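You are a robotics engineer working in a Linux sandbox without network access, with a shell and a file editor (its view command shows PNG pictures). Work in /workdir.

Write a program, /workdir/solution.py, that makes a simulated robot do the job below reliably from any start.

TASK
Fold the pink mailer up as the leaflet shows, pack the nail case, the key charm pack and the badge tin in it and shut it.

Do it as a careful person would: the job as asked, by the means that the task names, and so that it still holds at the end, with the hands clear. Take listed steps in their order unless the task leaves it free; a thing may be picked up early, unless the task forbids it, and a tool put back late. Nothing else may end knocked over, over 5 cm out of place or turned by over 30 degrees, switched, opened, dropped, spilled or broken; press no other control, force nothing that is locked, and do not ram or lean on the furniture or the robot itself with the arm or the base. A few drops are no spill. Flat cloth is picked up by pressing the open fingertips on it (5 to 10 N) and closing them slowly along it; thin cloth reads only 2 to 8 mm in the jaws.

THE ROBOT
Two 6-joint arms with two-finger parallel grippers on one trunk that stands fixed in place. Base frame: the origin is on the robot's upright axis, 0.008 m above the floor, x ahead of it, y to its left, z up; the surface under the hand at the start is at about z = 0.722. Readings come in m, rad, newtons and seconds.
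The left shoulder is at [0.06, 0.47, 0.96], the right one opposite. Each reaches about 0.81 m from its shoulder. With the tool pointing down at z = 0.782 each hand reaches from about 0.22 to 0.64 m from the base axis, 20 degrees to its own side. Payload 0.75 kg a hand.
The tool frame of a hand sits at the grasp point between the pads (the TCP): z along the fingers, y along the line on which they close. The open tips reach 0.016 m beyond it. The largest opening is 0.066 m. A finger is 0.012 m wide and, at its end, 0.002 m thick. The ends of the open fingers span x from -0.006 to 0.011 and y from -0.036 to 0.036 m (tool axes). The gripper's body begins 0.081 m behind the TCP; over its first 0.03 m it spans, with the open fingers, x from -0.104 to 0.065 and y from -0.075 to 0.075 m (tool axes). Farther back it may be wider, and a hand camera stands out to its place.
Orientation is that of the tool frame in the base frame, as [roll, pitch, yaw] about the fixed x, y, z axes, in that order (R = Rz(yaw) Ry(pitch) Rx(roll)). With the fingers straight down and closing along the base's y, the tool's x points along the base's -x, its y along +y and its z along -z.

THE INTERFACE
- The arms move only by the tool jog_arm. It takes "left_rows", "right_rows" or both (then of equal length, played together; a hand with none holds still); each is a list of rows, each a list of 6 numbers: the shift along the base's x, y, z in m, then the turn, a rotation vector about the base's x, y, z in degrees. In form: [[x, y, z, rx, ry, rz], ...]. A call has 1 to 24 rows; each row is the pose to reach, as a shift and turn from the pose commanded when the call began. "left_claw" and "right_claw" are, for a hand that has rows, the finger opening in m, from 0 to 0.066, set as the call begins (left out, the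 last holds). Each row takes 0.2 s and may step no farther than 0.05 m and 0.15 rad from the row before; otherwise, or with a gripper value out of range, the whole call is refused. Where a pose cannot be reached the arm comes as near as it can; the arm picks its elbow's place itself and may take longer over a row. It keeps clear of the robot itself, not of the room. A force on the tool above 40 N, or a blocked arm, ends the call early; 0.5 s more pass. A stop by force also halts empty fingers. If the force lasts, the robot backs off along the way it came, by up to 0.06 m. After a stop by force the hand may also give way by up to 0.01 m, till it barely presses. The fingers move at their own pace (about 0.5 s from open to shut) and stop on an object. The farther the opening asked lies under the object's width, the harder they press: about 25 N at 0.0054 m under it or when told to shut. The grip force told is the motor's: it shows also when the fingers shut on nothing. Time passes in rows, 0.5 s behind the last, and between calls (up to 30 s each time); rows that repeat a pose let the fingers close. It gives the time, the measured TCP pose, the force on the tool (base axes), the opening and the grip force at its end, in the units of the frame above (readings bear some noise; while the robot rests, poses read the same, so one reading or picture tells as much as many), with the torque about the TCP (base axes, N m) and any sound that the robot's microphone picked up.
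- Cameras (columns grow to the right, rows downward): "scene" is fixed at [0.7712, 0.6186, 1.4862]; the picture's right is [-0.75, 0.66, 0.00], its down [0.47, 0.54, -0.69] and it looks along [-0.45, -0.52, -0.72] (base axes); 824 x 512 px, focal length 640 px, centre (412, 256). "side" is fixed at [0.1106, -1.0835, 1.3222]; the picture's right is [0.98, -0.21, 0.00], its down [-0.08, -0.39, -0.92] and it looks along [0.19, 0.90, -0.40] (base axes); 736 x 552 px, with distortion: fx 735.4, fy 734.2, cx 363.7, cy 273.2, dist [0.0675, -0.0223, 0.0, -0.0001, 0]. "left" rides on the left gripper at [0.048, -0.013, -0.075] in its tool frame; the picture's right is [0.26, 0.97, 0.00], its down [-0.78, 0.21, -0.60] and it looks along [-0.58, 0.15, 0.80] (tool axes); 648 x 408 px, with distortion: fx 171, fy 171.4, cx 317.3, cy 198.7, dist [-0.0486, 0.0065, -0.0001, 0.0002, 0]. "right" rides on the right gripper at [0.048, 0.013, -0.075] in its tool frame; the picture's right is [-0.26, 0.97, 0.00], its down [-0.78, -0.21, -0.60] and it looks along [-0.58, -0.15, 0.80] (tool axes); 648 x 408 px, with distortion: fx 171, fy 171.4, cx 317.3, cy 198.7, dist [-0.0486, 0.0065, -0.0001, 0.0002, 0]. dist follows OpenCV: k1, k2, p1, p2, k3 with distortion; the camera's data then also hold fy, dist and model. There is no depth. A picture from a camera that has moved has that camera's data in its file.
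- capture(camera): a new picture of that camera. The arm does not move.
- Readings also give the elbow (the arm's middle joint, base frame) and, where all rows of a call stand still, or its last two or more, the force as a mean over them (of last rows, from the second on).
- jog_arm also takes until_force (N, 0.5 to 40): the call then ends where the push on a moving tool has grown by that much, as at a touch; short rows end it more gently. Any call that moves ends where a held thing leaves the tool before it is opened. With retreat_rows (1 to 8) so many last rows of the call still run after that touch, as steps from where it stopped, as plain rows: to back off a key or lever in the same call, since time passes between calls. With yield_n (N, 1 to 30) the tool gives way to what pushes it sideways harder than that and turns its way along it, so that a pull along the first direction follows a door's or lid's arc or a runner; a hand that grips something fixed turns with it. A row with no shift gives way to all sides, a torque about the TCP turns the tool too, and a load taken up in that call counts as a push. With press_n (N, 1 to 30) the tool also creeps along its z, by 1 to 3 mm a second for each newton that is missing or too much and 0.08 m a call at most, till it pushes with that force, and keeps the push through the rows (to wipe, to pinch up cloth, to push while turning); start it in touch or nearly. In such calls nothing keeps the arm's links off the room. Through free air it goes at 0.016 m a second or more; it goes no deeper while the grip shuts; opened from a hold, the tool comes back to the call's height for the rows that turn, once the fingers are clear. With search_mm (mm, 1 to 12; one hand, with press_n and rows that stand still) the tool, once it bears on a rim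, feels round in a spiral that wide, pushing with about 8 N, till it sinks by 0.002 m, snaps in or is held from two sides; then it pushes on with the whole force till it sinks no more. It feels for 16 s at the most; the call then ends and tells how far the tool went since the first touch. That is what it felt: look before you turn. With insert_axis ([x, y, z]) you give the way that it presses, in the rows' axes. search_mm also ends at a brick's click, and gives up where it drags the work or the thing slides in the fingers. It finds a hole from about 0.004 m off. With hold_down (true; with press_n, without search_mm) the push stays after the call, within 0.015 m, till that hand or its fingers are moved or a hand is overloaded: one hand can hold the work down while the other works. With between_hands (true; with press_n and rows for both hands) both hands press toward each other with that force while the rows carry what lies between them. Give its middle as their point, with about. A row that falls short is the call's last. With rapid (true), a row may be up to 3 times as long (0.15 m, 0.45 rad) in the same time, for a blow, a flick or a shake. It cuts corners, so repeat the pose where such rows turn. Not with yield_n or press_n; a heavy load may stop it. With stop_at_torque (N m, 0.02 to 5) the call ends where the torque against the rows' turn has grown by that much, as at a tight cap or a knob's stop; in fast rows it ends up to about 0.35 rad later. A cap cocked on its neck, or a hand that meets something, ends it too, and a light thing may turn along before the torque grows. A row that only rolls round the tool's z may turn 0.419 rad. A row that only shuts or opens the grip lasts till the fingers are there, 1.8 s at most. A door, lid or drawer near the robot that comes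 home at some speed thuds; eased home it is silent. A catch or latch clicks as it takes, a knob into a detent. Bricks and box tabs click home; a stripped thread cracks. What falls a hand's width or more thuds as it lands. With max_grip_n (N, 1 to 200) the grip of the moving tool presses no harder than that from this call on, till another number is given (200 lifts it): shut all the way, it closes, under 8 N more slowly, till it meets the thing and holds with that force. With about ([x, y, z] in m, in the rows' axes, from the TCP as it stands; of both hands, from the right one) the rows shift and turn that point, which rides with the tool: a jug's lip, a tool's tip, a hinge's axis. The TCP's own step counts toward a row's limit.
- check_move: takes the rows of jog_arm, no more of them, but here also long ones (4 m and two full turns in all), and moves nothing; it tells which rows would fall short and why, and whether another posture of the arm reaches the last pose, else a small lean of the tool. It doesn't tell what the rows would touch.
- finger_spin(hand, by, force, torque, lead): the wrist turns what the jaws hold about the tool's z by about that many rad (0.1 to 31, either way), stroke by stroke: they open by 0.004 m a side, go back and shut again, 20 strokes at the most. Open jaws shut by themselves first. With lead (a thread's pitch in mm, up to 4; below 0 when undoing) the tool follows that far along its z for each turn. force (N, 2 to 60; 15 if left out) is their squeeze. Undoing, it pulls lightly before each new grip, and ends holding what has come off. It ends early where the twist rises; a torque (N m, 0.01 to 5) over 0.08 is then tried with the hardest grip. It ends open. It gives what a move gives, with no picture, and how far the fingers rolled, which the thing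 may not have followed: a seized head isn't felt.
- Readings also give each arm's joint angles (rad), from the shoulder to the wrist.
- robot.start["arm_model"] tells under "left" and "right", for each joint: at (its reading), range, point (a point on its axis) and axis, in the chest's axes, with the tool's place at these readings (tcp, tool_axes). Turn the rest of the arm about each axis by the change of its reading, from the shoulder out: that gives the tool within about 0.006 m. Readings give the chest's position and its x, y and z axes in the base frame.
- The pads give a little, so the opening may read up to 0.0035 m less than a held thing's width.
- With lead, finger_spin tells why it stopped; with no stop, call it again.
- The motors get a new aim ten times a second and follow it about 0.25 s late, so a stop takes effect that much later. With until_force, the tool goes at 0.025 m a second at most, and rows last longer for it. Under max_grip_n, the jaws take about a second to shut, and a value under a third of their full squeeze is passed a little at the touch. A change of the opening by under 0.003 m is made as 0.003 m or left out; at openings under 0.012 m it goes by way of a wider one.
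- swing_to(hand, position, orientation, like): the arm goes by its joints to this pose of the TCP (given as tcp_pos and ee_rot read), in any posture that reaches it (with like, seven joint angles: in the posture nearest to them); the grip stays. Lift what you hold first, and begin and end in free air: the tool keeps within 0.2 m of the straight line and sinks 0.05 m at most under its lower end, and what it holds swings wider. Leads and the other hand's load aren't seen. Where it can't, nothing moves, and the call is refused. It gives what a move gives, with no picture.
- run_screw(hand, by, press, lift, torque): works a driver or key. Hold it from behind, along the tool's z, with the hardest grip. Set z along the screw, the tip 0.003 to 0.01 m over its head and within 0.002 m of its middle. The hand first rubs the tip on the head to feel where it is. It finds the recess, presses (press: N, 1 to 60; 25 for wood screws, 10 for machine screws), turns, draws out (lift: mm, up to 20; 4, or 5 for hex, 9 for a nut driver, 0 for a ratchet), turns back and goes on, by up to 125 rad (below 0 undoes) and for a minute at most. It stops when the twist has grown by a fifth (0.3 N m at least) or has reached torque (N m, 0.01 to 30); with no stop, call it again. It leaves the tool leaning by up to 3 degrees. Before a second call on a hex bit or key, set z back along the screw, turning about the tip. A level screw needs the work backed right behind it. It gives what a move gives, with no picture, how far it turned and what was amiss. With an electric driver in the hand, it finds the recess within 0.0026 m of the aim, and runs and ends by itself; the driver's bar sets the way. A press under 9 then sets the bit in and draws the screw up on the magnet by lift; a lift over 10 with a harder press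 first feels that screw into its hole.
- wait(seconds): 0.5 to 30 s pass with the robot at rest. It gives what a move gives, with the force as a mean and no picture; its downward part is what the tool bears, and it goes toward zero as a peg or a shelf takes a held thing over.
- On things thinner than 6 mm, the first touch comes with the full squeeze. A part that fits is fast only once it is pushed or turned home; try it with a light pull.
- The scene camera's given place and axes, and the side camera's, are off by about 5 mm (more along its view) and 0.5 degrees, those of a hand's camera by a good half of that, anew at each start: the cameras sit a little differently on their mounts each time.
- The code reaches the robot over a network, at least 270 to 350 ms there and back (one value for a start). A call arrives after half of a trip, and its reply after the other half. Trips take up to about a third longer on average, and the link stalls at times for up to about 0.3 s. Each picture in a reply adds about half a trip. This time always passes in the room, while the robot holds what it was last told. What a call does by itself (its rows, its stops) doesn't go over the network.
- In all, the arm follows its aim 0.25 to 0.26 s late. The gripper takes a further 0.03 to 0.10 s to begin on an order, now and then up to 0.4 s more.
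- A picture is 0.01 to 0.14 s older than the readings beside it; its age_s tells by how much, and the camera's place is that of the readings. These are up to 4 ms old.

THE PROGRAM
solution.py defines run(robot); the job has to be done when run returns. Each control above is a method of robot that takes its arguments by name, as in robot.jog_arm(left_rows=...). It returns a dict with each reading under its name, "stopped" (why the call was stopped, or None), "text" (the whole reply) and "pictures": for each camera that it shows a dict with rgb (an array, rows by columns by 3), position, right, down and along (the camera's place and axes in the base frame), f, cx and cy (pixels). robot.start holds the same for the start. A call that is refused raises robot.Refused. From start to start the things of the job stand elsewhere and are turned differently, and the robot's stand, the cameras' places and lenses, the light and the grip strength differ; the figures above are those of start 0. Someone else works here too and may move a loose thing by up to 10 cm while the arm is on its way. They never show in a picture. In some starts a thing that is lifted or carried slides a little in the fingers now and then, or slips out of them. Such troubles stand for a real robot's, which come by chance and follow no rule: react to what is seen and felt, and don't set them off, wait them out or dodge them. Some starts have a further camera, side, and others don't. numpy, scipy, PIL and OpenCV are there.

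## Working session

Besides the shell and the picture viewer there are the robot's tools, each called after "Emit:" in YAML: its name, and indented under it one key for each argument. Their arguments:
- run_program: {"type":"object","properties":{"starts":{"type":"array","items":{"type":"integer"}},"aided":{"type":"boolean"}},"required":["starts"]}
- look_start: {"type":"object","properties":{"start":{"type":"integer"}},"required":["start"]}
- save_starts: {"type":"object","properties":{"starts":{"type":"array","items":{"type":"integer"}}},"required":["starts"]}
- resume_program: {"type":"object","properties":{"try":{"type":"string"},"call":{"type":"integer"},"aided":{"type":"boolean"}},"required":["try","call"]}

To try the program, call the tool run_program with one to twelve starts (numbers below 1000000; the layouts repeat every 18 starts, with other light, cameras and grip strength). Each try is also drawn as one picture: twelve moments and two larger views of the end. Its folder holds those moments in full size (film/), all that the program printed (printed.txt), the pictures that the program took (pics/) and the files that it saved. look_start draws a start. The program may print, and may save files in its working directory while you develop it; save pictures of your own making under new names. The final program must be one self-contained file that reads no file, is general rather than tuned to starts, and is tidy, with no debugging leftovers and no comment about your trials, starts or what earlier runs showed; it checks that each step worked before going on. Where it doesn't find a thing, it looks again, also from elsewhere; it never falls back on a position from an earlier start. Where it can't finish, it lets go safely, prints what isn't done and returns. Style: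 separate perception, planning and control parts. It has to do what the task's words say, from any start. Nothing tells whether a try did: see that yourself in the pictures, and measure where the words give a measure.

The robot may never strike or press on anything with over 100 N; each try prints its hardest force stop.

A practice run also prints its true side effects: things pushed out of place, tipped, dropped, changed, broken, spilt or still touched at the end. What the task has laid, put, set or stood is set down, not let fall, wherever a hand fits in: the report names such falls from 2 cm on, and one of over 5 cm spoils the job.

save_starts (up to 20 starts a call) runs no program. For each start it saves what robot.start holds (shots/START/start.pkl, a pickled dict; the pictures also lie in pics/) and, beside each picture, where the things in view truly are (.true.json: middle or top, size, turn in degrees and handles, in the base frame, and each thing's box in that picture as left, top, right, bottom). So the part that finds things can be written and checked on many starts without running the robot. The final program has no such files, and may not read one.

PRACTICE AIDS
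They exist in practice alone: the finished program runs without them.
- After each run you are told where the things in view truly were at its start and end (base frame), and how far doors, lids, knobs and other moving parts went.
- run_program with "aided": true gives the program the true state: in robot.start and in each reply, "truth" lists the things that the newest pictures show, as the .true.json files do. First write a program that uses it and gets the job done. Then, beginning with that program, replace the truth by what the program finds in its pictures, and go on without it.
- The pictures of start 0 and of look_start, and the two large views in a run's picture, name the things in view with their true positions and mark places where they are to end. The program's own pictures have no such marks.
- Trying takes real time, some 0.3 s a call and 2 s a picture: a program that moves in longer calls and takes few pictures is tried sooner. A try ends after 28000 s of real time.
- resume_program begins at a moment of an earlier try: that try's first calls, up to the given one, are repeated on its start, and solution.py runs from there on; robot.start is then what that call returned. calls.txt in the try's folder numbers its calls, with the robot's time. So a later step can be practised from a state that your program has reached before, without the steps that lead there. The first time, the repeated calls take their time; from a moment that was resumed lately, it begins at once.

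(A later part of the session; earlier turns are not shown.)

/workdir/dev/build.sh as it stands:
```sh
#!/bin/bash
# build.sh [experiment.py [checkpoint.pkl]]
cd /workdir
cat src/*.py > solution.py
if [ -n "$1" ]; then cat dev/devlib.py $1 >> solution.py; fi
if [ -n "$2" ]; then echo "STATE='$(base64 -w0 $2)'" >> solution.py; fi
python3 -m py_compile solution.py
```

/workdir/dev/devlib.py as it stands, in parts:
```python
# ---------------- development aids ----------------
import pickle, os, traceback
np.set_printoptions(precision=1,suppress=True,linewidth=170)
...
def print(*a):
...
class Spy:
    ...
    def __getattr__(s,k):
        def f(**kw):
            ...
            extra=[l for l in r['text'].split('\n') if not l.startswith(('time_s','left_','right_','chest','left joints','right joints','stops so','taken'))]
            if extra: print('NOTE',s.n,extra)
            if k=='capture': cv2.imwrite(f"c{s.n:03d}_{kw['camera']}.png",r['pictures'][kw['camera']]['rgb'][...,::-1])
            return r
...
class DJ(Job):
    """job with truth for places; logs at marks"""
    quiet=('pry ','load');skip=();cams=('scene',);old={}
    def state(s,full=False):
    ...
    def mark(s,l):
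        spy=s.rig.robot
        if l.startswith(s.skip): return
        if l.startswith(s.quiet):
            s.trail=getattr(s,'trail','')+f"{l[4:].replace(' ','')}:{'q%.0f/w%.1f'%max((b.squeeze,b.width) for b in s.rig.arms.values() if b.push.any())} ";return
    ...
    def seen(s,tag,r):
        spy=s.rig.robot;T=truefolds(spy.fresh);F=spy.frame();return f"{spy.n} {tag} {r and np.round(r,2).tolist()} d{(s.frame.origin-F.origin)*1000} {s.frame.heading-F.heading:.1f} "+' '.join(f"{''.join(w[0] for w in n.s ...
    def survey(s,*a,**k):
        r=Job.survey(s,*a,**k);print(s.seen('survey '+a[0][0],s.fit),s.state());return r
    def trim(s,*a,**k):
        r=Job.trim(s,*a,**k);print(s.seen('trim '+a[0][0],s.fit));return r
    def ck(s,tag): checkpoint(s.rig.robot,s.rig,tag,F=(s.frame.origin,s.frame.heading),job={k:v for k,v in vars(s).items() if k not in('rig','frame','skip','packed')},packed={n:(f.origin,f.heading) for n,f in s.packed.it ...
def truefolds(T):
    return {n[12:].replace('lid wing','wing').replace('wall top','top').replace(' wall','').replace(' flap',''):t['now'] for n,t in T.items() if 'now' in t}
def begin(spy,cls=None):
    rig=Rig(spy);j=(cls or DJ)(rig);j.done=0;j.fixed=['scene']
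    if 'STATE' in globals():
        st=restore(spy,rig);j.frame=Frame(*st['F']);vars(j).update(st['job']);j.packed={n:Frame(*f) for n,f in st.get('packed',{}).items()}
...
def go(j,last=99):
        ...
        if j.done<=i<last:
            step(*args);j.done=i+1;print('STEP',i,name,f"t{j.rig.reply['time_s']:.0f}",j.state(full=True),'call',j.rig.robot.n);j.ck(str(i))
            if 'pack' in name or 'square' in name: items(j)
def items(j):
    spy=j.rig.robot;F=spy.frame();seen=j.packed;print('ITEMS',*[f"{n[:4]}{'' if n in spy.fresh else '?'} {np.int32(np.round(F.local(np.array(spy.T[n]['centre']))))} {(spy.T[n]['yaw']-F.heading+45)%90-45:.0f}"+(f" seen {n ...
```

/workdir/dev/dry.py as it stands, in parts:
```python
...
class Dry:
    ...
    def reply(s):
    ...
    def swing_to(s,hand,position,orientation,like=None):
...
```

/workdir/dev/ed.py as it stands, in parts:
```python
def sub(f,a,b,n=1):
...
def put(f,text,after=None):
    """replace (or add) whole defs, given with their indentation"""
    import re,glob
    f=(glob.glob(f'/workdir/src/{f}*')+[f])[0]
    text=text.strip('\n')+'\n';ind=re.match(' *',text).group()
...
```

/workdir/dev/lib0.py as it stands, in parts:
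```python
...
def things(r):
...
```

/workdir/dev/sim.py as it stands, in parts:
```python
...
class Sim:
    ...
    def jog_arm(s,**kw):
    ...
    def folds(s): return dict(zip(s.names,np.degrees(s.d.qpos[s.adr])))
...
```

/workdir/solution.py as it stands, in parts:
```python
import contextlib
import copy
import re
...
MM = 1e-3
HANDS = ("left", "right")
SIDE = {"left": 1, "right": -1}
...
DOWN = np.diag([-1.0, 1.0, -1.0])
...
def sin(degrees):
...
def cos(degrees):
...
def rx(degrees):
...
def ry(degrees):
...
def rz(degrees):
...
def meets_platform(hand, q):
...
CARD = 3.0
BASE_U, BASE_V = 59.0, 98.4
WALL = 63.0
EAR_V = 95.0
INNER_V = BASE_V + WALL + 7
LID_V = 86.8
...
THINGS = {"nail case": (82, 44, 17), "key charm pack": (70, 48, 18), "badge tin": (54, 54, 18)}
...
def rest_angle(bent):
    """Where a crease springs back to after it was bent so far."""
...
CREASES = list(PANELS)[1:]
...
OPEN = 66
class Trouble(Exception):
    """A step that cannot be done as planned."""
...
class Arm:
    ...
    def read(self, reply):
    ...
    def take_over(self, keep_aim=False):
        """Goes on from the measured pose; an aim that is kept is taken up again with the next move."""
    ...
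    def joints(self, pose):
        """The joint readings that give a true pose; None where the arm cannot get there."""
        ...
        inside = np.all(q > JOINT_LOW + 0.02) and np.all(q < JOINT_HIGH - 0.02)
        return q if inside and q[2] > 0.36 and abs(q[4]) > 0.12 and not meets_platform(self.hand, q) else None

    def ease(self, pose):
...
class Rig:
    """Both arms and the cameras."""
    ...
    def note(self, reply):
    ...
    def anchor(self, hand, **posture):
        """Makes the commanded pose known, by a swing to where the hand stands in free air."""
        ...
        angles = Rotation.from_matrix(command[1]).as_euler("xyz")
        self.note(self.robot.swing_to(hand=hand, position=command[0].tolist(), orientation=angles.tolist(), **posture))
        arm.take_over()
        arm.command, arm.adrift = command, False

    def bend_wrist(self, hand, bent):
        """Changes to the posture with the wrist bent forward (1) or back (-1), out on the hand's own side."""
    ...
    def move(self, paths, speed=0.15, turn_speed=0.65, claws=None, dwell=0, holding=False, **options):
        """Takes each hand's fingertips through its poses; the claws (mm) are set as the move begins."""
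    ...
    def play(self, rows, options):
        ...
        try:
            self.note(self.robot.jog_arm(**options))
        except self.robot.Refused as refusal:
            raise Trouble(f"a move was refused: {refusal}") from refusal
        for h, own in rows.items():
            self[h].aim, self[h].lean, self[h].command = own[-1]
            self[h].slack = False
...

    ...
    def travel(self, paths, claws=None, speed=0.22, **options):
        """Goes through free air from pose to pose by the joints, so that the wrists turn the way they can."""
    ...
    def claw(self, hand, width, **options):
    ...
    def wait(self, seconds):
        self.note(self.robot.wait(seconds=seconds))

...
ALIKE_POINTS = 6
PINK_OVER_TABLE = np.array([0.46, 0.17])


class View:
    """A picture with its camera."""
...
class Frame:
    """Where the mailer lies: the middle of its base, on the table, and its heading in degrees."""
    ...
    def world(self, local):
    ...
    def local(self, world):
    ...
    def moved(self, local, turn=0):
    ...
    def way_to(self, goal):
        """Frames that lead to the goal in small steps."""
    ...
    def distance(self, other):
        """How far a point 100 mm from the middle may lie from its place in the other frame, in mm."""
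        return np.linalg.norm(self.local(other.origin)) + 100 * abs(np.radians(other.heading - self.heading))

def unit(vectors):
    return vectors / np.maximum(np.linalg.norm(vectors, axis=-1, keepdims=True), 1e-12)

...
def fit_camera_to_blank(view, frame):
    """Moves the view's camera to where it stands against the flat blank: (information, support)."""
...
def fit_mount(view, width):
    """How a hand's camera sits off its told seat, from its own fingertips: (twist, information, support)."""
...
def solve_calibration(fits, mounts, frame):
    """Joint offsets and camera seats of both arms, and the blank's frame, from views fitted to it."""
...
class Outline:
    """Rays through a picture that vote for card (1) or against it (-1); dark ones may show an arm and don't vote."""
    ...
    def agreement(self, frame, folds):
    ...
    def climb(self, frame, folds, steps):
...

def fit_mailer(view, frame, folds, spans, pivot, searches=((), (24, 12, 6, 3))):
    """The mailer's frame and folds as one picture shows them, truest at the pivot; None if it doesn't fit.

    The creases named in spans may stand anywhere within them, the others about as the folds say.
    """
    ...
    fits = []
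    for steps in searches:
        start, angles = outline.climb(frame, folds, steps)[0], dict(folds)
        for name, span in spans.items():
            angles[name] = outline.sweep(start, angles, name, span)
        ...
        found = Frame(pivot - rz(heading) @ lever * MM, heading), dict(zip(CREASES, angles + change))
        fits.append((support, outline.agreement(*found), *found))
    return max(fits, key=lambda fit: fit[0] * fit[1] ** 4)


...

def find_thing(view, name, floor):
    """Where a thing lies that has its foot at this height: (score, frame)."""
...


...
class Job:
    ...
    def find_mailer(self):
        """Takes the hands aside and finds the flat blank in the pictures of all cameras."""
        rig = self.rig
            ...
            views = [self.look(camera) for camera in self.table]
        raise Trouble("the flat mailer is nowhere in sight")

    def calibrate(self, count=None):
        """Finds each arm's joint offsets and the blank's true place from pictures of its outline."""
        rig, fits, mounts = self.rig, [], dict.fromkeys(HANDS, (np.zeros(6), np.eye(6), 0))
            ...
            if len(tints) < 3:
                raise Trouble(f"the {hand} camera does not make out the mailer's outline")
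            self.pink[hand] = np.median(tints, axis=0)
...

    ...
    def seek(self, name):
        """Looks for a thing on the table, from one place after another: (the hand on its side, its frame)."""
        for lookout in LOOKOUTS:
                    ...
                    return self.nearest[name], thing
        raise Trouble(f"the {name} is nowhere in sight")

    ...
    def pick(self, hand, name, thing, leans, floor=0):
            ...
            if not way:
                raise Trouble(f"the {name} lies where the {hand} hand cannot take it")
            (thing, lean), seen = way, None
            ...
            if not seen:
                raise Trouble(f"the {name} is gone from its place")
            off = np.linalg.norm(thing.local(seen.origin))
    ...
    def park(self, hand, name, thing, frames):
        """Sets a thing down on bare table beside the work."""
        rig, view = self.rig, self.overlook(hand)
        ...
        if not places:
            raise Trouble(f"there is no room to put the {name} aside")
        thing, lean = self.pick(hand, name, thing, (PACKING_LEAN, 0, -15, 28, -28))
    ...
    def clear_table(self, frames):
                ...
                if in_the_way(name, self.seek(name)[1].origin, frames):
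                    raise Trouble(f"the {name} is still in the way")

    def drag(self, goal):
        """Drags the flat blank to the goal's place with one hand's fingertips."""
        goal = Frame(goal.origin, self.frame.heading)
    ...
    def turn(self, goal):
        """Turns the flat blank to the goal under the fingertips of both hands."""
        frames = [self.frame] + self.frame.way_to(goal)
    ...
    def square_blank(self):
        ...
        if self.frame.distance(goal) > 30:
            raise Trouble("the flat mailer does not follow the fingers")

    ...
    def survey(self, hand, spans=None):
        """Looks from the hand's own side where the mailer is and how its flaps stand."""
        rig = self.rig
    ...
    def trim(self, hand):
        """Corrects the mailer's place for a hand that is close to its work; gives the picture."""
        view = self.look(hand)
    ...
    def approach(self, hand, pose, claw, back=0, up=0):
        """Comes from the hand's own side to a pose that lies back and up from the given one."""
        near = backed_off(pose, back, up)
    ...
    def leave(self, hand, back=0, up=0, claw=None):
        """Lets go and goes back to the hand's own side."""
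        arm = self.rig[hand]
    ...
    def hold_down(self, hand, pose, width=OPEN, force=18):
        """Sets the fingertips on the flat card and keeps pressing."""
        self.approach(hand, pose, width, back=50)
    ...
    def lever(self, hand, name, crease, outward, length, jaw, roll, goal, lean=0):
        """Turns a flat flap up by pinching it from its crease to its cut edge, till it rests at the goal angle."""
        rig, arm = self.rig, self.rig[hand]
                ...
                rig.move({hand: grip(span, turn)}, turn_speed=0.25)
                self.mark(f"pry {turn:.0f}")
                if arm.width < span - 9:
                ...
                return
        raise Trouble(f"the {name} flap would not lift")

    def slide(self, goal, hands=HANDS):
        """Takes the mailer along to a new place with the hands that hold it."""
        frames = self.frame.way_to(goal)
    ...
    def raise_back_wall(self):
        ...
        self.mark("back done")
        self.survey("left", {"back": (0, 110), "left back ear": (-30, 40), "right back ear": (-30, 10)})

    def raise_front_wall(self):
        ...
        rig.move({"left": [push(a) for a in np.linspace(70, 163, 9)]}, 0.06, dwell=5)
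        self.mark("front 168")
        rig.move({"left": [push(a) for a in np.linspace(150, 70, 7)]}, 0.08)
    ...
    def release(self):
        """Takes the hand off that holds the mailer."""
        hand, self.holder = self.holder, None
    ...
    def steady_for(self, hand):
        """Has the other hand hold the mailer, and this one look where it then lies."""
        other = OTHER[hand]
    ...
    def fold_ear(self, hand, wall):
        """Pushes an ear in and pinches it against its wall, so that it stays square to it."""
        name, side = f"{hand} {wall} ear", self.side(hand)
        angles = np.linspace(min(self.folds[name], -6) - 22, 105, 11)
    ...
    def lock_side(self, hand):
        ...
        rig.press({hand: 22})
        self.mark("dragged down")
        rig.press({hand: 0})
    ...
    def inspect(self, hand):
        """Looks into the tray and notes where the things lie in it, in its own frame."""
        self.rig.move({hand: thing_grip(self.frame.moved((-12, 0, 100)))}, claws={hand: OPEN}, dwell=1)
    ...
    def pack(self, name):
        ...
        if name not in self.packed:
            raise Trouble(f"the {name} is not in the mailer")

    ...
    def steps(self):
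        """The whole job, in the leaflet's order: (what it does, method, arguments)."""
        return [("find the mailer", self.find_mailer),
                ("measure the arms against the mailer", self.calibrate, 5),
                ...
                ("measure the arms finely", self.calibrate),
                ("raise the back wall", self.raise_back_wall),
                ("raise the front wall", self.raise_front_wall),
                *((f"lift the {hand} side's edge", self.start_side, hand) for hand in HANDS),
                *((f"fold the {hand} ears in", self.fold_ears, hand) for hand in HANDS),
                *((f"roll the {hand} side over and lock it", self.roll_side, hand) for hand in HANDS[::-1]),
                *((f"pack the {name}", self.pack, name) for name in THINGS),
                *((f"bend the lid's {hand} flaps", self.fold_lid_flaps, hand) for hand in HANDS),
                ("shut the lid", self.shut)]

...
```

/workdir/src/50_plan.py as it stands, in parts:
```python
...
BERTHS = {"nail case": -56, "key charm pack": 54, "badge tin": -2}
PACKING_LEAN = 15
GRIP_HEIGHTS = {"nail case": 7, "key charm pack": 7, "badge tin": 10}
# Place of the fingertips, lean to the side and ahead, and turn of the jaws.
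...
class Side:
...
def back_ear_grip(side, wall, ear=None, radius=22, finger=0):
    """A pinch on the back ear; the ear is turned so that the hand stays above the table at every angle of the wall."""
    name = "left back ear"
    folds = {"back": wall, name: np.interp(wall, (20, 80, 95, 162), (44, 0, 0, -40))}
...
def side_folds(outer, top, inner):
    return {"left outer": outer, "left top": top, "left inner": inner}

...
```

```bash
cd /workdir && cp -r src /tmp/src_043 && cat > src/60_job.py <<'EOF'
# ----------------------------------------------------------------------------
# Control: finding, holding and moving the mailer and the things
# ----------------------------------------------------------------------------

OTHER = {"left": "right", "right": "left"}
TABLE_GUESS = 0.728


def require(condition, complaint):
    if not condition:
        raise Trouble(complaint)


class Bench:
    """What the robot knows of the work, and the handling that all steps share."""

    def __init__(self, rig):
        self.rig = rig
        self.frame = None
        self.height = TABLE_GUESS
        self.folds = dict.fromkeys(CREASES, 0.0)
        self.pink = {}
        self.table = {}
        self.nearest = {}
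        self.packed = {}
        self.holder = None
        self.load = None

    def side(self, hand):
        return Side(self.frame, hand)

    def station(self, hand, x, y, heading):
        """A place on the table, given for the left hand's work and mirrored for the right one's."""
        return Frame((x, y * SIDE[hand], self.height), heading * SIDE[hand])

    def rest_pose(self, hand, ahead=-25):
        side = Side(Frame(self.frame.origin, np.clip(self.frame.heading, -8, 8)), hand)
        return side.pose((ahead, 195, 235), leaning(8), U)

    def mark(self, label):
        pass

    def look(self, camera):
        view = self.rig.look(camera)
        view.table, view.pink = self.table[camera], self.pink[camera]
        return view

    def survey(self, hand, spans=None, ahead=-25):
        """Looks from the hand's own side where the mailer is and how its flaps stand."""
        rig = self.rig
        for _ in range(3):
            rig.travel({hand: self.rest_pose(hand, ahead)}, {hand: OPEN}, dwell=1)
            if rig[hand].adrift:
                rig.anchor(hand)
            fit = follow_mailer(self.look(hand), self.frame, self.folds, spans or {})
            self.mark(fit)
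            require(fit.support > 100 and fit.agreement > 0.72, "the mailer does not look as it should")
            jump = self.frame.distance(fit.frame)
            self.frame, self.folds = Frame(np.r_[fit.frame.origin[:2], self.height], fit.frame.heading), fit.folds
            if jump < 40:
                return

    def trim(self, hand):
        """Corrects the mailer's place for a hand that is close to its work; gives the picture."""
        view = self.look(hand)
        fit = fit_mailer(view, self.frame, self.folds, {}, self.rig[hand].pose[0], [self.frame], ((), (8, 4)))
        self.mark(fit)
        require(fit.support > 25 and fit.agreement > 0.72 and self.frame.distance(fit.frame) < 30, "the mailer has moved")
        self.frame = fit.frame
        return view

    def spot(self, view, name, floor=0):
        score, thing = find_thing(view, name, self.height + floor * MM)
        return thing if score > 0.24 else None

    def approach(self, hand, pose, claw, back=0, up=0):
        """Comes from the hand's own side to a pose that lies back and up from the given one."""
        near = backed_off(pose, back, up)
        over = (np.r_[near[0][:2], max(near[0][2], self.height + 0.1)], pose[1])
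        if self.rig[hand].adrift:
            self.rig.anchor(hand)
        self.rig.travel({hand: [(self.rest_pose(hand)[0], pose[1]), over, near]}, {hand: claw}, dwell=1)

    def leave(self, hand, back=0, up=0, claw=None):
        """Lets go and goes back to the hand's own side."""
        arm = self.rig[hand]
        if arm.push.any():
            self.rig.press({hand: 0})
        if claw is not None:
            self.rig.claw(hand, claw)
        near = backed_off(arm.aimed, back, up)
        over = (np.r_[near[0][:2], max(near[0][2], self.height + 0.1)], near[1])
        self.rig.move({hand: [near, over, (self.rest_pose(hand)[0], near[1])]})

    def pinch(self, hand, what, widths=(0.8, 5)):
        self.rig.claw(hand, 0)
        self.mark(what + " gripped")
        self.feel(hand, what, widths)

    def feel(self, hand, what, widths=(0.8, 14)):
        require(widths[0] < self.rig[hand].width < widths[1], f"the {what} is not in the {hand} hand's fingers")

    def hold_down(self, hand, pose, width=OPEN, force=18):
        """Sets the fingertips on the flat card and keeps pressing."""
        self.approach(hand, pose, width, back=50)
        self.rig.move({hand: backed_off(pose, up=6)})
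        self.rig.move({hand: pose}, 0.02)
        self.rig.press({hand: force})

    def slide(self, goal, hands=HANDS):
        """Takes the mailer along to a new place with the hands that hold it."""
        frames = self.frame.way_to(goal)
        self.rig.move({hand: carried(self.rig[hand].aimed, self.frame, frames) for hand in hands}, 0.05, 0.3)
        self.frame = goal

    def hold(self, hand, station):
        """Takes the mailer by a standing wall, slides it to the station and keeps it down."""
        self.release()
        self.survey(hand)
        rig, side = self.rig, self.side(hand)
        rolled = self.folds["left outer"] > 75
        grip = ridge_grip(side) if rolled else front_wall_grip(side, self.folds["front"])
        self.approach(hand, grip, 34, back=15, up=27)
        rig.move({hand: grip}, 0.06)
        self.pinch(hand, "wall", (6, 13) if rolled else (0.8, 6))
        self.holder = hand, {"back": 15, "up": 35} if rolled else {"back": 50}
        if not rolled:
            self.folds["front"] = 90
            rig.move({hand: front_wall_grip(side, 90)}, 0.03)
        if self.frame.distance(station) > 6:
            self.slide(station, [hand])
        rig.press({hand: 8})

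    def release(self):
        """Takes the hand off that holds the mailer."""
        if self.holder:
            (hand, way), self.holder = self.holder, None
            self.leave(hand, claw=30, **way)
            self.survey(hand)

    def steady_for(self, hand, spans=None):
        """Has the other hand hold the mailer, and this one look where it then lies."""
        other = OTHER[hand]
        if not (self.holder and self.holder[0] == other and self.rig[other].width > 0.8):
            self.hold(other, self.station(hand, 0.395, 0.005, 0 if self.packed else 3))
        self.survey(hand, spans)

    def set_down(self, grip, opening):
        """Lowers the thing in the fingers till it stands, and lets go."""
        rig, (hand, name, _) = self.rig, self.load
        rig.move({hand: grip}, 0.03, dwell=1)
        self.mark("lowered " + name)
        rig.move({}, claws={hand: THINGS[name][1] + opening}, max_grip_n=200, dwell=3)
        self.load = None
        rig.move({hand: [backed_off(grip, 20), backed_off(grip, 75)]}, 0.06)

    def put_back(self):
        """Returns a thing that is still in the fingers to where it was taken."""
        (hand, name, grip), rig = self.load, self.rig
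        self.feel(hand, name, (THINGS[name][1] - 6, OPEN - 3))
        place, tool = rig[hand].aimed
        height = max(place[2], grip[0][2] + (0.08 if self.folds["back"] > 45 else 0.03))
        rig.travel({hand: [(np.r_[place[:2], height], tool), (np.r_[grip[0][:2], height], grip[1]),
                           backed_off(grip, 14)]}, speed=0.12, holding=True)
        self.set_down(grip, 8)

    def let_go(self):
        """Frees both hands, wherever they are, and takes them back to their sides."""
        rig = self.rig
        if self.load:
            with contextlib.suppress(Trouble):
                self.put_back()
        for hand in sorted(HANDS, key=lambda hand: rig[hand].push.any()):
            rig[hand].take_over()
            with contextlib.suppress(Trouble):
                rig.claw(hand, max(rig[hand].width + 6, 28), max_grip_n=200)
            if abs(rig[hand].pose[0] - self.rest_pose(hand)[0]).max() > 0.03:
                for back, up in ((45, 15), (25, 25)):
                    with contextlib.suppress(Trouble):
                        rig.move({hand: backed_off(rig[hand].aimed, back, up)}, 0.08)
            with contextlib.suppress(Trouble):
                self.leave(hand)
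            with contextlib.suppress(Trouble):
                rig.bend_wrist(hand, 1)
                rig.travel({hand: self.rest_pose(hand)})
                rig.anchor(hand)
        self.holder = self.load = None


class Opening(Bench):
    """The steps on the flat blank."""

    def find_mailer(self):
        """Takes the hands aside and finds the flat blank in the pictures of all cameras."""
        rig = self.rig
        if not self.table:
            for name, picture in rig.robot.start["pictures"].items():
                self.table[name] = table_tint(View(picture, name), self.height)
                self.pink[name] = self.table[name] + PINK_OVER_TABLE
        for hand in HANDS:
            rig.anchor(hand)
        for y in (0.3, 0.18, 0.38):
            rig.travel({hand: (np.array([0.33, SIDE[hand] * y, 0.98]), DOWN) for hand in HANDS}, dwell=1)
            score, frame = find_blank([self.look(camera) for camera in self.table], self.height)
            if score > 0.6:
                self.frame = frame
                rig.travel({hand: (np.array([0.33, SIDE[hand] * 0.36, 0.98]), DOWN) for hand in HANDS})
                return
        raise Trouble("the flat mailer is nowhere in sight")

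    def calibrate(self, count=None):
        """Finds each arm's joint offsets and the blank's true place from pictures of its outline."""
        rig, fits, mounts = self.rig, [], dict.fromkeys(HANDS, (np.zeros(6), np.eye(6), 0))
        self.find_mailer()
        start = self.frame
        for hand in HANDS:
            side = Side(self.station(hand, 0.33, 0, 0), hand)
            for place, out, ahead, turn in CALIBRATION_VIEWS[:count]:
                rig.travel({hand: side.pose(place, leaning(out, ahead), rz(turn) @ V)}, {hand: OPEN}, dwell=2)
                view = self.look(hand)
                mounts[hand] = max(mounts[hand], fit_mount(view, rig[hand].width), key=lambda mount: mount[2])
                view.place, view.axes = carried((view.place, view.axes), self.frame, [start])[0]
                information, support = fit_camera_to_blank(view, start)
                if support > 60:
                    fits.append((view, information))
                    found, self.frame, errors = solve_calibration(fits, mounts, start)
                    for arm, own in zip(rig.arms.values(), found):
                        arm.offset, arm.mount = own
            tints = [card_tint(view, start) for view, _ in fits if view.name == hand]
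            rig.travel({hand: side.pose((0, 300, 235), leaning(8), U)})
            require(len(tints) >= 3, f"the {hand} camera does not make out the mailer's outline")
            self.pink[hand] = np.median(tints, axis=0)
        self.mark(f"calibrated {np.sort(errors)[[len(errors) // 2, -3, -2, -1]]} of {len(errors)}")
        require(np.percentile(errors, 75) < 9, "the pictures of the mailer do not agree")
        self.height = self.frame.origin[2]

    def drag(self, goal):
        """Drags the flat blank to the goal's place with one hand's fingertips."""
        goal = Frame(goal.origin, self.frame.heading)
        frames = [self.frame] + self.frame.way_to(goal)

        def touch(hand, turn):
            return self.side(hand).pose((20, 0, CARD + 1.5) + rz(turn) @ V * 30, rz(turn) @ leaning(22), rz(turn) @ U)

        def merit(way):
            return min(map(self.rig[way[0]].ease, carried(touch(*way), self.frame, frames)))

        hand, turn = max(((hand, turn) for hand in HANDS for turn in range(-180, 180, 15)), key=merit)
        self.hold_down(hand, touch(hand, turn), force=12)
        self.slide(goal, [hand])
        self.leave(hand, up=40)
        self.survey(hand)

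    def turn(self, goal):
        """Turns the flat blank to the goal under the fingertips of both hands."""
        frames = [self.frame] + self.frame.way_to(goal.moved((0, 0, 0), 3 * np.sign(goal.heading - self.frame.heading)))
        across = rz(-(self.frame.heading + goal.heading) / 2) @ V * 95
        paths = {hand: [flat_press(Side(Frame(frame.world(U * 25 + across * SIDE[hand]), 0), hand), 0, 0, 33)
                        for frame in frames] for hand in HANDS}
        for hand, path in paths.items():
            self.hold_down(hand, path[0], width=0, force=10)
        self.rig.move(paths, 0.04)
        self.frame = goal
        for hand in HANDS:
            self.leave(hand, up=40)
        self.survey("left")

    def flat_station(self):
        """Where the folding begins: before the robot, but not much nearer to the table's edge than the blank lies."""
        return self.station("left", np.clip(self.frame.origin[0] - 0.08, 0.325, 0.34), 0.01, 0)

    def square_blank(self):
        """Brings the flat blank before the robot, with its lid pointing away."""
        for hand in sorted(HANDS, key=lambda hand: SIDE[hand] * self.frame.origin[1])[1:]:
            self.survey(hand)
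        goal = self.flat_station()
        for _ in range(3):
            askew = abs(self.frame.heading) > 4
            if np.linalg.norm(self.frame.local(goal.origin)) > (60 if askew else 15):
                self.drag(goal)
            if abs(self.frame.heading) > 4:
                self.turn(goal)
        require(self.frame.distance(goal) < 30, "the flat mailer does not follow the fingers")


class Folding(Bench):
    """The steps that fold the tray."""

    def lever(self, hand, name, crease, outward, length, jaw, roll, goal, lean=0):
        """Turns a flat flap up by pinching it from its crease to its cut edge, till it rests at the goal angle."""
        rig, arm = self.rig, self.rig[hand]
        wide = min(OPEN, length + 6)

        def grip(width, turn):
            return lever(self.side(hand), crease - outward[:2] * min(rest / 3, 3), outward, jaw, width, turn, lean=lean)

        rest = max(0, self.folds[name])
        self.approach(hand, grip(wide, 0), wide, up=25)
        for _ in range(4):
            rest = max(0, self.folds[name])
            self.trim(hand)
            rig.move({hand: backed_off(grip(wide, 0), up=5)}, 0.05)
            rig.move({hand: grip(wide, 0)}, 0.02)
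            rig.press({hand: 18})
            span = length * cos(rest) - 1
            rig.move({hand: grip(span, 0.5)}, 0.005, claws={hand: 0}, max_grip_n=10, dwell=6)
            self.mark("pry C")
            for turn in np.linspace(0, roll, 5)[1:]:
                if arm.joints(grip(span, turn)) is None or arm.width < span - 9:
                    break
                rig.move({hand: grip(span, turn)}, turn_speed=0.25)
                self.mark(f"pry {turn:.0f}")
                if arm.width > span - 9:
                    self.folds[name] = max(rest, rest_angle(rest + turn) - 2)
            arm.push = np.zeros(3)
            rig.move({hand: backed_off(arm.aimed, up=4)}, 0.01, claws={hand: wide}, max_grip_n=200, dwell=1)
            rig.move({hand: [backed_off(arm.aimed, up=15), backed_off(grip(wide, 0), up=45)]})
            if self.folds[name] >= goal:
                return
        raise Trouble(f"the {name} flap would not lift")

    def grip_back_ear(self):
        """Brings the left hand's lower fingertip under the back ear's edge and pinches the ear."""
        rig, wall = self.rig, self.folds["back"]
        rig.bend_wrist("left", -1)
        side = self.side("left")
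        if wall < 15:
            path = [back_ear_grip(side, 0, ear, radius, 15) for ear, radius in ((2, 68), (2, 49), (15, 44), (28, 32))]
        else:
            path = [back_ear_grip(side, wall, max(0, self.folds["left back ear"]), radius, 4) for radius in (70, 40, 25)]
        rig.travel({"left": [backed_off(path[0], 40, 50), backed_off(path[0], up=10)]}, {"left": 30})
        rig.move({"left": path + [back_ear_grip(side, wall)]}, 0.04)
        self.pinch("left", "back ear")

    def raise_back_wall(self):
        """Takes the back wall by its ear and bends it far over, so that it springs back to upright."""
        rig, spans = self.rig, {"back": (0, 110), "left back ear": (-30, 60)}
        self.survey("left", spans)
        if self.folds["back"] < 15 and self.folds["left back ear"] < 13:
            self.lever("left", "left back ear", (84, EAR_V), V, 54.5, V, 44, 14, lean=-18)
            self.leave("left")
        low, station = self.folds["back"] < 60, self.station("left", 0.41, 0, 0)
        self.hold_down("right", flat_press(self.side("right"), *((0, 60) if low else (5, 178))))
        self.survey("left", spans)
        require(self.folds["back"] >= 15 or self.folds["left back ear"] > 9, "the back ear did not lift")
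        self.grip_back_ear()

        def turn(wall):
            rig.move({"left": [back_ear_grip(self.side("left"), a) for a in np.linspace(self.folds["back"], wall, 9)[1:]]},
                     turn_speed=0.4)
            self.folds["back"] = wall
            self.feel("left", "back ear")

        if low:
            turn(65)
            rig.press({"right": 5})
            self.slide(station)
            self.leave("right", back=70)
            self.hold_down("right", flat_press(self.side("right"), 5, 178))
        turn(110)
        turn(166)
        rig.wait(25)
        turn(83)
        rig.claw("left", 30)
        rig.move({"left": backed_off(rig["left"].aimed, 90, 20)})
        rig.bend_wrist("left", 1)
        self.leave("right", back=50)
        self.survey("left", {**spans, "right back ear": (-30, 10)})
        require(self.folds["back"] > 74, "the back wall does not stay up")

    def raise_front_wall(self):
        """Lifts the front wall's edge and pushes the wall far over, so that it springs back to nearly upright."""
        rig, spans = self.rig, {"front": (0, 110)}
        self.survey("right", spans)
        if self.folds["front"] < 11:
            self.lever("right", "front", (-BASE_U, 50), -U, WALL, U, 32, 11)
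        self.hold_down("right", flat_press(self.side("right"), 24, 115, 42), width=0)
        rest = self.folds["front"] - 1

        def push(wall, inward=0):
            side = self.side("left")
            return side.shifted(front_wall_push(side, wall), U * inward)

        self.approach("left", push(rest, -14), 56, up=25)
        self.trim("left")
        rig.move({"left": [push(rest, -14), push(rest, 3)] + [push(a, 3) for a in range(30, 61, 10) if a > rest]}, 0.04)
        rig.move({"left": [push(a) for a in np.linspace(70, 163, 9)]}, 0.06, dwell=5)
        self.mark("front 168")
        rig.move({"left": [push(a) for a in np.linspace(150, 70, 7)]}, 0.08)
        self.leave("left", up=40)
        self.leave("right", back=50)
        self.survey("left", spans)
        require(self.folds["front"] > 62, "the front wall does not stay up")

    def start_side(self, hand):
        """Lifts a side flap's edge off the table, so that it can be pinched later."""
        name = hand + " inner"
        self.survey(hand, {name: (0, 40)})
        if self.folds[name] < 14:
            self.lever(hand, name, (-10, INNER_V), V, 60.6, -V, 44, 16)
            self.survey(hand, {name: (0, 40)})
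        require(self.folds[name] > 12, "the side flap's edge did not lift")

    def fold_ear(self, hand, wall):
        """Pushes an ear in and pinches it against its wall, so that it stays square to it."""
        name, side = f"{hand} {wall} ear", self.side(hand)
        angles = np.linspace(min(self.folds[name], -6) - 22, 105, 11)
        path = [ear_push(side, wall, np.interp(a, (0, 50), (self.folds[wall], 84)), a) for a in angles]
        self.approach(hand, path[0], 46, back=45)
        self.rig.move({hand: path}, 0.08)
        upright = 87 if wall == "back" else self.folds[wall]
        for width, angle in ((32, upright - 6), (19, upright - 4), (9, upright), (22, upright)):
            self.rig.move({hand: ear_pinch(side, wall, angle, width)}, 0.06, claws={hand: width})
        wide = ear_pinch(side, wall, upright, 42)
        self.rig.move({hand: [wide, backed_off(wide, 100 if wall == "back" else 55)]}, 0.08, claws={hand: 46})
        self.folds[name] = rest_angle(168)

    def fold_ears(self, hand):
        self.steady_for(hand)
        for wall in ENDS:
            self.fold_ear(hand, wall)
        spans = {f"{hand} {wall} ear": (-20, 100) for wall in ENDS}
        self.survey(hand, spans, ahead=5)
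        require(all(self.folds[name] > 65 for name in spans), "an ear does not stay folded in")

    def curl_side(self, hand):
        """Lifts a side flap and bends its upper creases, so that it stays curled toward the tray."""
        rig, side, outer = self.rig, self.side(hand), self.folds[hand + " outer"]
        if outer < 10:
            grip = side_wall_grip(side, 0, 20)
            start = side.shifted(grip, (0, 30, 14))
        else:
            grip = side_wall_grip(side, outer, outer + 20)
            start = backed_off(grip, 33)
        self.approach(hand, start, 28, up=20)
        rig.move({hand: [start, grip]}, 0.06)
        self.pinch(hand, "side flap", (0.8, 14))
        states = (14, 42), (30, 52), (45, 62), (60, 70), (72, 76), (84, 80)
        rig.move({hand: [side_wall_grip(side, *state) for state in states if state[0] > outer]}, 0.07)
        self.feel(hand, "side flap")
        rig.claw(hand, 30)

        def press(*states, **options):
            rig.move({hand: [side_wall_press(side, state[:3], state[3]) for state in states]}, 0.06, **options)

        press((80, 0, 15, 46), (84, 0, 15, 17), claws={hand: 60})
        press((90, 10, 15, 17), (90, 40, 15, 17), (90, 65, 15, 17))
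        press((90, 85, 32, 17))
        self.folds.update({hand + " outer": 49, hand + " top": 38, hand + " inner": 22})
        press((90, 60, 17, 20), (75, 45, 17, 35), (60, 42, 17, 45), (42, 40, 17, 50))
        rig.move({hand: backed_off(rig[hand].aimed, 40)})
        self.survey(hand, {hand + " outer": (0, 70)})
        require(self.folds[hand + " outer"] > 30, "the side flap does not stay curled")

    def lock_side(self, hand):
        """Rolls the curled side flap over the ears, squeezes it flat and pushes its tabs into their slots."""
        rig, side = self.rig, self.side(hand)

        def roll(*states):
            poses, widths = zip(*(side_wall_roll(side, state) for state in states))
            rig.move({hand: list(poses)}, 0.06, claws={hand: widths[-1]})

        curl = [0, self.folds[hand + " top"] - 5, self.folds[hand + " inner"] - 8]
        states = np.maximum(curl, [(30, 40, 15), (45, 45, 17), (65, 48, 18), (82, 52, 20), (89, 60, 26), (90, 65, 33)])
        self.approach(hand, side_wall_roll(side, states[0])[0], OPEN)
        roll(*states[1:])
        self.folds.update({hand + " top": 62, hand + " inner": 54})
        for top, inner in ((70, 48), (72, 64), (72, 79), (70, 93)):
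            roll((90, top, inner))
        # Rocking the shut jaws lifts the tabs over the base where they catch on it.
        for leans in ((-9, -9, -9, -5, -1), (3, 5, -3, -11, -5), (3, 7, -3, -12, -5)):
            rig.move({hand: [side_wall_squeeze(side, lean) for lean in leans]}, 0.04, 0.2, claws={hand: 0}, dwell=3)
            self.mark("squeezed")
            if rig[hand].width < 13:
                break
        rig.move({hand: side_wall_squeeze(side, -5)}, 0.04, claws={hand: 0}, max_grip_n=9, dwell=1)
        rig.press({hand: 22})
        flat = rig[hand].width < 14
        self.mark("dragged down")
        rig.press({hand: 0})
        rig.claw(hand, 34, max_grip_n=200)
        ridge = side.pose((-12, BASE_V - 5, WALL + CARD), leaning(0, -5), -V)
        rig.move({hand: backed_off(ridge, up=14)})
        if flat:
            rig.claw(hand, 0)
            rig.move({hand: ridge}, 0.03)
            rig.press({hand: 15})
            self.folds.update({hand + " outer": 90, hand + " top": 85, hand + " inner": 95})
        self.leave(hand, up=60)

    def roll_side(self, hand):
        spans = {hand + " outer": (0, 92)}
        self.steady_for(hand, spans)
        if self.folds[hand + " top"] < 22:
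            self.curl_side(hand)
        if self.folds[hand + " outer"] < 75:
            self.lock_side(hand)
        self.survey(hand, spans)
        if self.folds[hand + " outer"] < 75:
            self.folds.update({hand + " top": 62, hand + " inner": 54})
            raise Trouble("the side wall's tabs did not take")
        self.folds.update({hand + " outer": 90, hand + " top": 85, hand + " inner": 95})


class Packing(Bench):
    """The steps that move the things."""

    def overlook(self, hand, lookout=LOOKOUTS[0]):
        self.rig.travel({hand: thing_grip(self.station(hand, *lookout, 40), 250)}, {hand: OPEN}, dwell=1)
        return self.look(hand)

    def seek(self, name):
        """Looks for a thing on the table, from one place after another: (the hand on its side, its frame)."""
        for lookout in LOOKOUTS:
            for hand in sorted(HANDS, key=lambda hand: hand != self.nearest.get(name)):
                thing = self.spot(self.overlook(hand, lookout), name) or self.spot(self.look("scene"), name)
                if lookout != LOOKOUTS[0]:
                    self.overlook(hand)
                if thing:
                    self.nearest[name] = HANDS[int(thing.origin[1] < 0)]
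                    return self.nearest[name], thing
        raise Trouble(f"the {name} is nowhere in sight")

    def facing(self, hand, name, thing, slants):
        """The thing's frame, turned to the side from which the hand takes it best, and the hand's slant."""
        length, width, _ = THINGS[name]

        def merit(way):
            frame, (lean, tip) = way
            poses = [thing_grip(frame, height, (lean, tip)) for height in (7, 45, 100)]
            ease = min(0.3, *map(self.rig[hand].ease, poses))
            if self.folds["back"] > 45:
                ease = min(ease, *(clearance(self.frame, pose, width + 8) / 40 for pose in poses))
            return ease and ease + (ease > 0) * (3 - abs(tip) / 10 + 0.03 * (cos(frame.heading) + cos(3 * lean - 45)))

        turns = range(0, 360, 15 if length == width else 180)
        best = max(((thing.moved((0, 0, 0), turn), slant) for turn in turns for slant in slants), key=merit)
        return best if merit(best) > 0 else None

    def home_in(self, hand, name, thing, slants):
        """Comes down over a thing on the table, looking at it again on the way; gives its frame and the hand's slant."""
        height = 100
        for _ in range(7):
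            way = self.facing(hand, name, thing, slants)
            require(way, f"the {name} lies where the {hand} hand cannot take it")
            if not height:
                return way
            self.rig.travel({hand: thing_grip(way[0], height, way[1])}, {hand: OPEN}, dwell=1)
            seen = self.spot(self.look(hand), name)
            require(seen, f"the {name} is gone from its place")
            off = np.linalg.norm(thing.local(seen.origin))
            thing, height = seen, 100 if off > 30 else 45 if off > 6 or height > 45 else 0
        raise Trouble(f"the {name} does not lie still")

    def pick(self, hand, name, thing, slant, opening=12):
        """Takes a thing across its short side and lifts it a little."""
        rig, width = self.rig, THINGS[name][1]
        grip = thing_grip(thing, GRIP_HEIGHTS[name], slant)
        rig.move({hand: [backed_off(grip, up=23), grip]}, 0.05, claws={hand: width + opening}, dwell=1)
        rig.move({}, claws={hand: 0}, max_grip_n=14, dwell=5)
        self.feel(hand, name, (width - 5, width + 3))
        self.load = hand, name, grip
        rig.move({hand: backed_off(grip, up=10)}, 0.04, holding=True)
        self.feel(hand, name, (width - 5, width + 3))

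    def park(self, hand, name, thing, frames):
        """Sets a thing down on bare table beside the work."""
        rig, view = self.rig, self.overlook(hand)
        radius, height = thing_radius(name), GRIP_HEIGHTS[name]
        room = free_radius(view, self.station(hand, 0.42, 0.37, 0).origin, thing.origin, radius + 12)
        others = [self.spot(view, other) for other in THINGS if other != name]
        places = [place for place in (self.station(hand, x, y, 0) for x, y in PARKING)
                  if not in_the_way(name, place.origin - V * SIDE[hand] * 0.008, frames)
                  and all(np.linalg.norm(place.local(other.origin)) > 105 for other in others if other)]
        require(places, f"there is no room to put the {name} aside")
        thing, slant = self.home_in(hand, name, thing, ANY_SLANT)

        def merit(place):
            ease = min(rig[hand].ease(thing_grip(place, z, own)) for z in (7, 100) for own in {slant, PACKING_SLANT})
            return min(room(place.origin), radius + 35) + 200 * min(ease, 0.25) - place.distance(thing) / 20

        place = max((place.moved((0, 0, 0), thing.heading + turn) for place in places for turn in range(-90, 91, 45)),
                    key=merit)
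        self.pick(hand, name, thing, slant)
        rig.travel({hand: [thing_grip(frame, height + z, slant) for frame, z in ((thing, 28), (place, 28), (place, 12))]},
                   speed=0.15, holding=True)
        self.set_down(thing_grip(place, height, slant), 12)

    def clear_table(self):
        """Puts aside the things that lie where the blank is to be moved and folded."""
        goal = self.flat_station()
        halfway = Frame(goal.origin, self.frame.heading)
        frames = self.frame.way_to(halfway) + halfway.way_to(goal)
        for name in THINGS:
            hand, thing = self.seek(name)
            if in_the_way(name, thing.origin, frames):
                self.park(hand, name, thing, frames)
                require(not in_the_way(name, self.seek(name)[1].origin, frames), f"the {name} is still in the way")

    def over_tray(self, v, height):
        return thing_grip(self.frame.moved((-20, v, height)))

    def inspect(self, hand):
        """Looks into the tray and notes where the things lie in it, in its own frame."""
        self.rig.move({hand: self.over_tray(0, 105)}, claws={hand: OPEN}, dwell=1)
        self.packed = things_in_tray(self.trim(hand), self.frame)

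    def leave_tray(self, hand):
        self.rig.move({hand: self.over_tray(195 * SIDE[hand], 170)})

    def fetch(self, name):
        """Takes a thing from the table and brings it low to the tray's side; gives the hand and its way on."""
        hand, thing = self.seek(name)
        if not self.facing(hand, name, thing, ANY_SLANT) and np.linalg.norm(self.frame.local(thing.origin)) < 230:
            self.hold(OTHER[hand], self.station(OTHER[hand], 0.395, 0.08, 0))
            self.release()
            raise Trouble(f"the {name} lay too close to the mailer")
        if not self.facing(hand, name, thing, [PACKING_SLANT]):
            self.park(hand, name, thing, [self.frame])
            hand, thing = self.seek(name)
        self.pick(hand, name, *self.home_in(hand, name, thing, [PACKING_SLANT]))
        self.rig.travel({hand: [backed_off(self.load[2], up=28), self.over_tray(215 * SIDE[hand], 28)]}, speed=0.12,
                        holding=True)
        outline = Outline(self.look(hand), self.frame.origin)
        self.mark(f"beside {outline.agreement(self.frame, self.folds):.2f}")
        require(outline.agreement(self.frame, self.folds) > 0.7, "the mailer has moved")
        return hand, [self.over_tray(v, 76) for v in (160 * SIDE[hand], BERTHS[name] / 2)]

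    def take_up(self, hand, name):
        """Takes up a thing that lies amiss in the tray; gives the hand's way on, or None if it doesn't fit in there."""
        lying = self.packed[name]
        way = self.facing(hand, name, self.frame.moved(lying.origin / MM, lying.heading), TRAY_SLANTS)
        if not way:
            return None
        self.rig.move({hand: thing_grip(way[0], 90, way[1])}, claws={hand: THINGS[name][1] + 7})
        self.pick(hand, name, *way, opening=7)
        return [backed_off(self.load[2], up=30)]

    def pack(self, name):
        rig, hand = self.rig, self.nearest[name]
        self.release()
        self.survey(hand)
        rig.travel({hand: self.over_tray(195 * SIDE[hand], 170)})
        self.inspect(hand)
        if name in self.packed:
            path = self.take_up(hand, name)
        else:
            self.leave_tray(hand)
            hand, path = self.fetch(name)
        if path:
            grip = berth_grip(self.frame, name, self.packed)
            rig.move({hand: path + [backed_off(grip, 45), backed_off(grip, 14)]}, 0.12, holding=True)
            self.set_down(grip, 5)
            self.inspect(hand)
        self.leave_tray(hand)
        require(name in self.packed, f"the {name} is not in the mailer")
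        require(lies_clear(name, self.packed[name]), f"the {name} does not lie clear of the lid's flaps")


class Closing(Bench):
    """The steps on the lid."""

    def bend_tuck(self, hand):
        rig, side, rest = self.rig, self.side(hand), self.folds["tuck"]
        grip = tuck_grip(side, rest)
        rig.travel({hand: [side.shifted(grip, (-20, 130, 20)), side.shifted(grip, V * 45)]}, {hand: 40})
        rig.move({hand: grip}, 0.06)
        self.pinch(hand, "tuck")
        for angles in ((rest, 55), (55, 114), (114, 55)):
            rig.move({hand: [tuck_grip(side, a) for a in np.linspace(*angles, 7)[1:]]}, turn_speed=0.4)
        self.folds["tuck"] = rest_angle(112)
        rig.claw(hand, 30)
        rig.move({hand: side.shifted(rig[hand].aimed, V * 110)})

    def fold_wing(self, hand):
        """Pushes a wing in and pinches it against the lid, so that it stays square to it."""
        rig, side = self.rig, self.side(hand)
        path = [wing_push(side, a) for a in np.linspace(-25, 105, 11)]
        rig.travel({hand: [side.shifted(path[0], (-60, 80, 30)), backed_off(path[0], 45)]}, {hand: 46})
        rig.move({hand: path}, 0.08)
        for width in (32, 19, 9, 22):
            rig.move({hand: wing_pinch(side, width)}, 0.06, claws={hand: width})
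        wide = wing_pinch(side, 42)
        rig.move({hand: [wide, backed_off(wide, 100)]}, 0.08, claws={hand: 46})
        self.folds[hand + " wing"] = rest_angle(168)

    def fold_lid_flaps(self, hand):
        wing = hand + " wing"
        spans = {"tuck": (0, 90), wing: (0, 100)}
        self.steady_for(hand, spans)
        if self.folds["tuck"] < 38:
            self.bend_tuck(hand)
        self.fold_wing(hand)
        self.survey(hand, spans)
        require(self.folds["tuck"] >= 38 and self.folds[wing] > 76, "the lid's flaps do not stay bent")

    def shut_lid(self, hand):
        """Leads the tuck in behind the front wall with one fingertip while the other one brings the lid down."""
        rig, side = self.rig, self.side(hand)
        first = (self.folds["lid"], self.folds["tuck"], 0, 16)
        pose, width = tuck_guide(side, *first)
        rig.travel({hand: [side.shifted(pose, (-20, 120, 40)), backed_off(pose, up=35)]}, {hand: width})
        for state in (first, (8, 80, 0, 12), (18, 96, 0, 8), (30, 108, 0), (42, 118, -10), (53, 123, -20), (62, 123, -28),
                      (69, 116, -32)):
            pose, width = tuck_guide(side, *state)
            rig.move({hand: pose}, 0.05, 0.3, claws={hand: width})
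            self.mark(f"lid {state[0]:.0f} ")
        for state in ((74, -15, 53), (78, -8, 60), (90, 0, OPEN)):
            rig.move({hand: lid_push(side, *state)}, 0.03, 0.3, claws={hand: state[2]})
        rig.press({hand: 10})
        rig.press({hand: 0})
        rig.move({hand: backed_off(rig[hand].aimed, up=25)}, 0.02)
        self.folds.update(lid=90, tuck=90)
        self.leave(hand, up=30)

    def shut(self):
        hand, spans = "left", {"lid": (0, 92), "tuck": (30, 100)}
        if self.folds["lid"] < 15:
            self.hold(hand, self.station(hand, 0.385, 0.06, 0))
            self.release()
        self.shut_lid(hand)
        self.survey(hand, spans)
        require(self.folds["lid"] > 80, "the lid does not stay shut")


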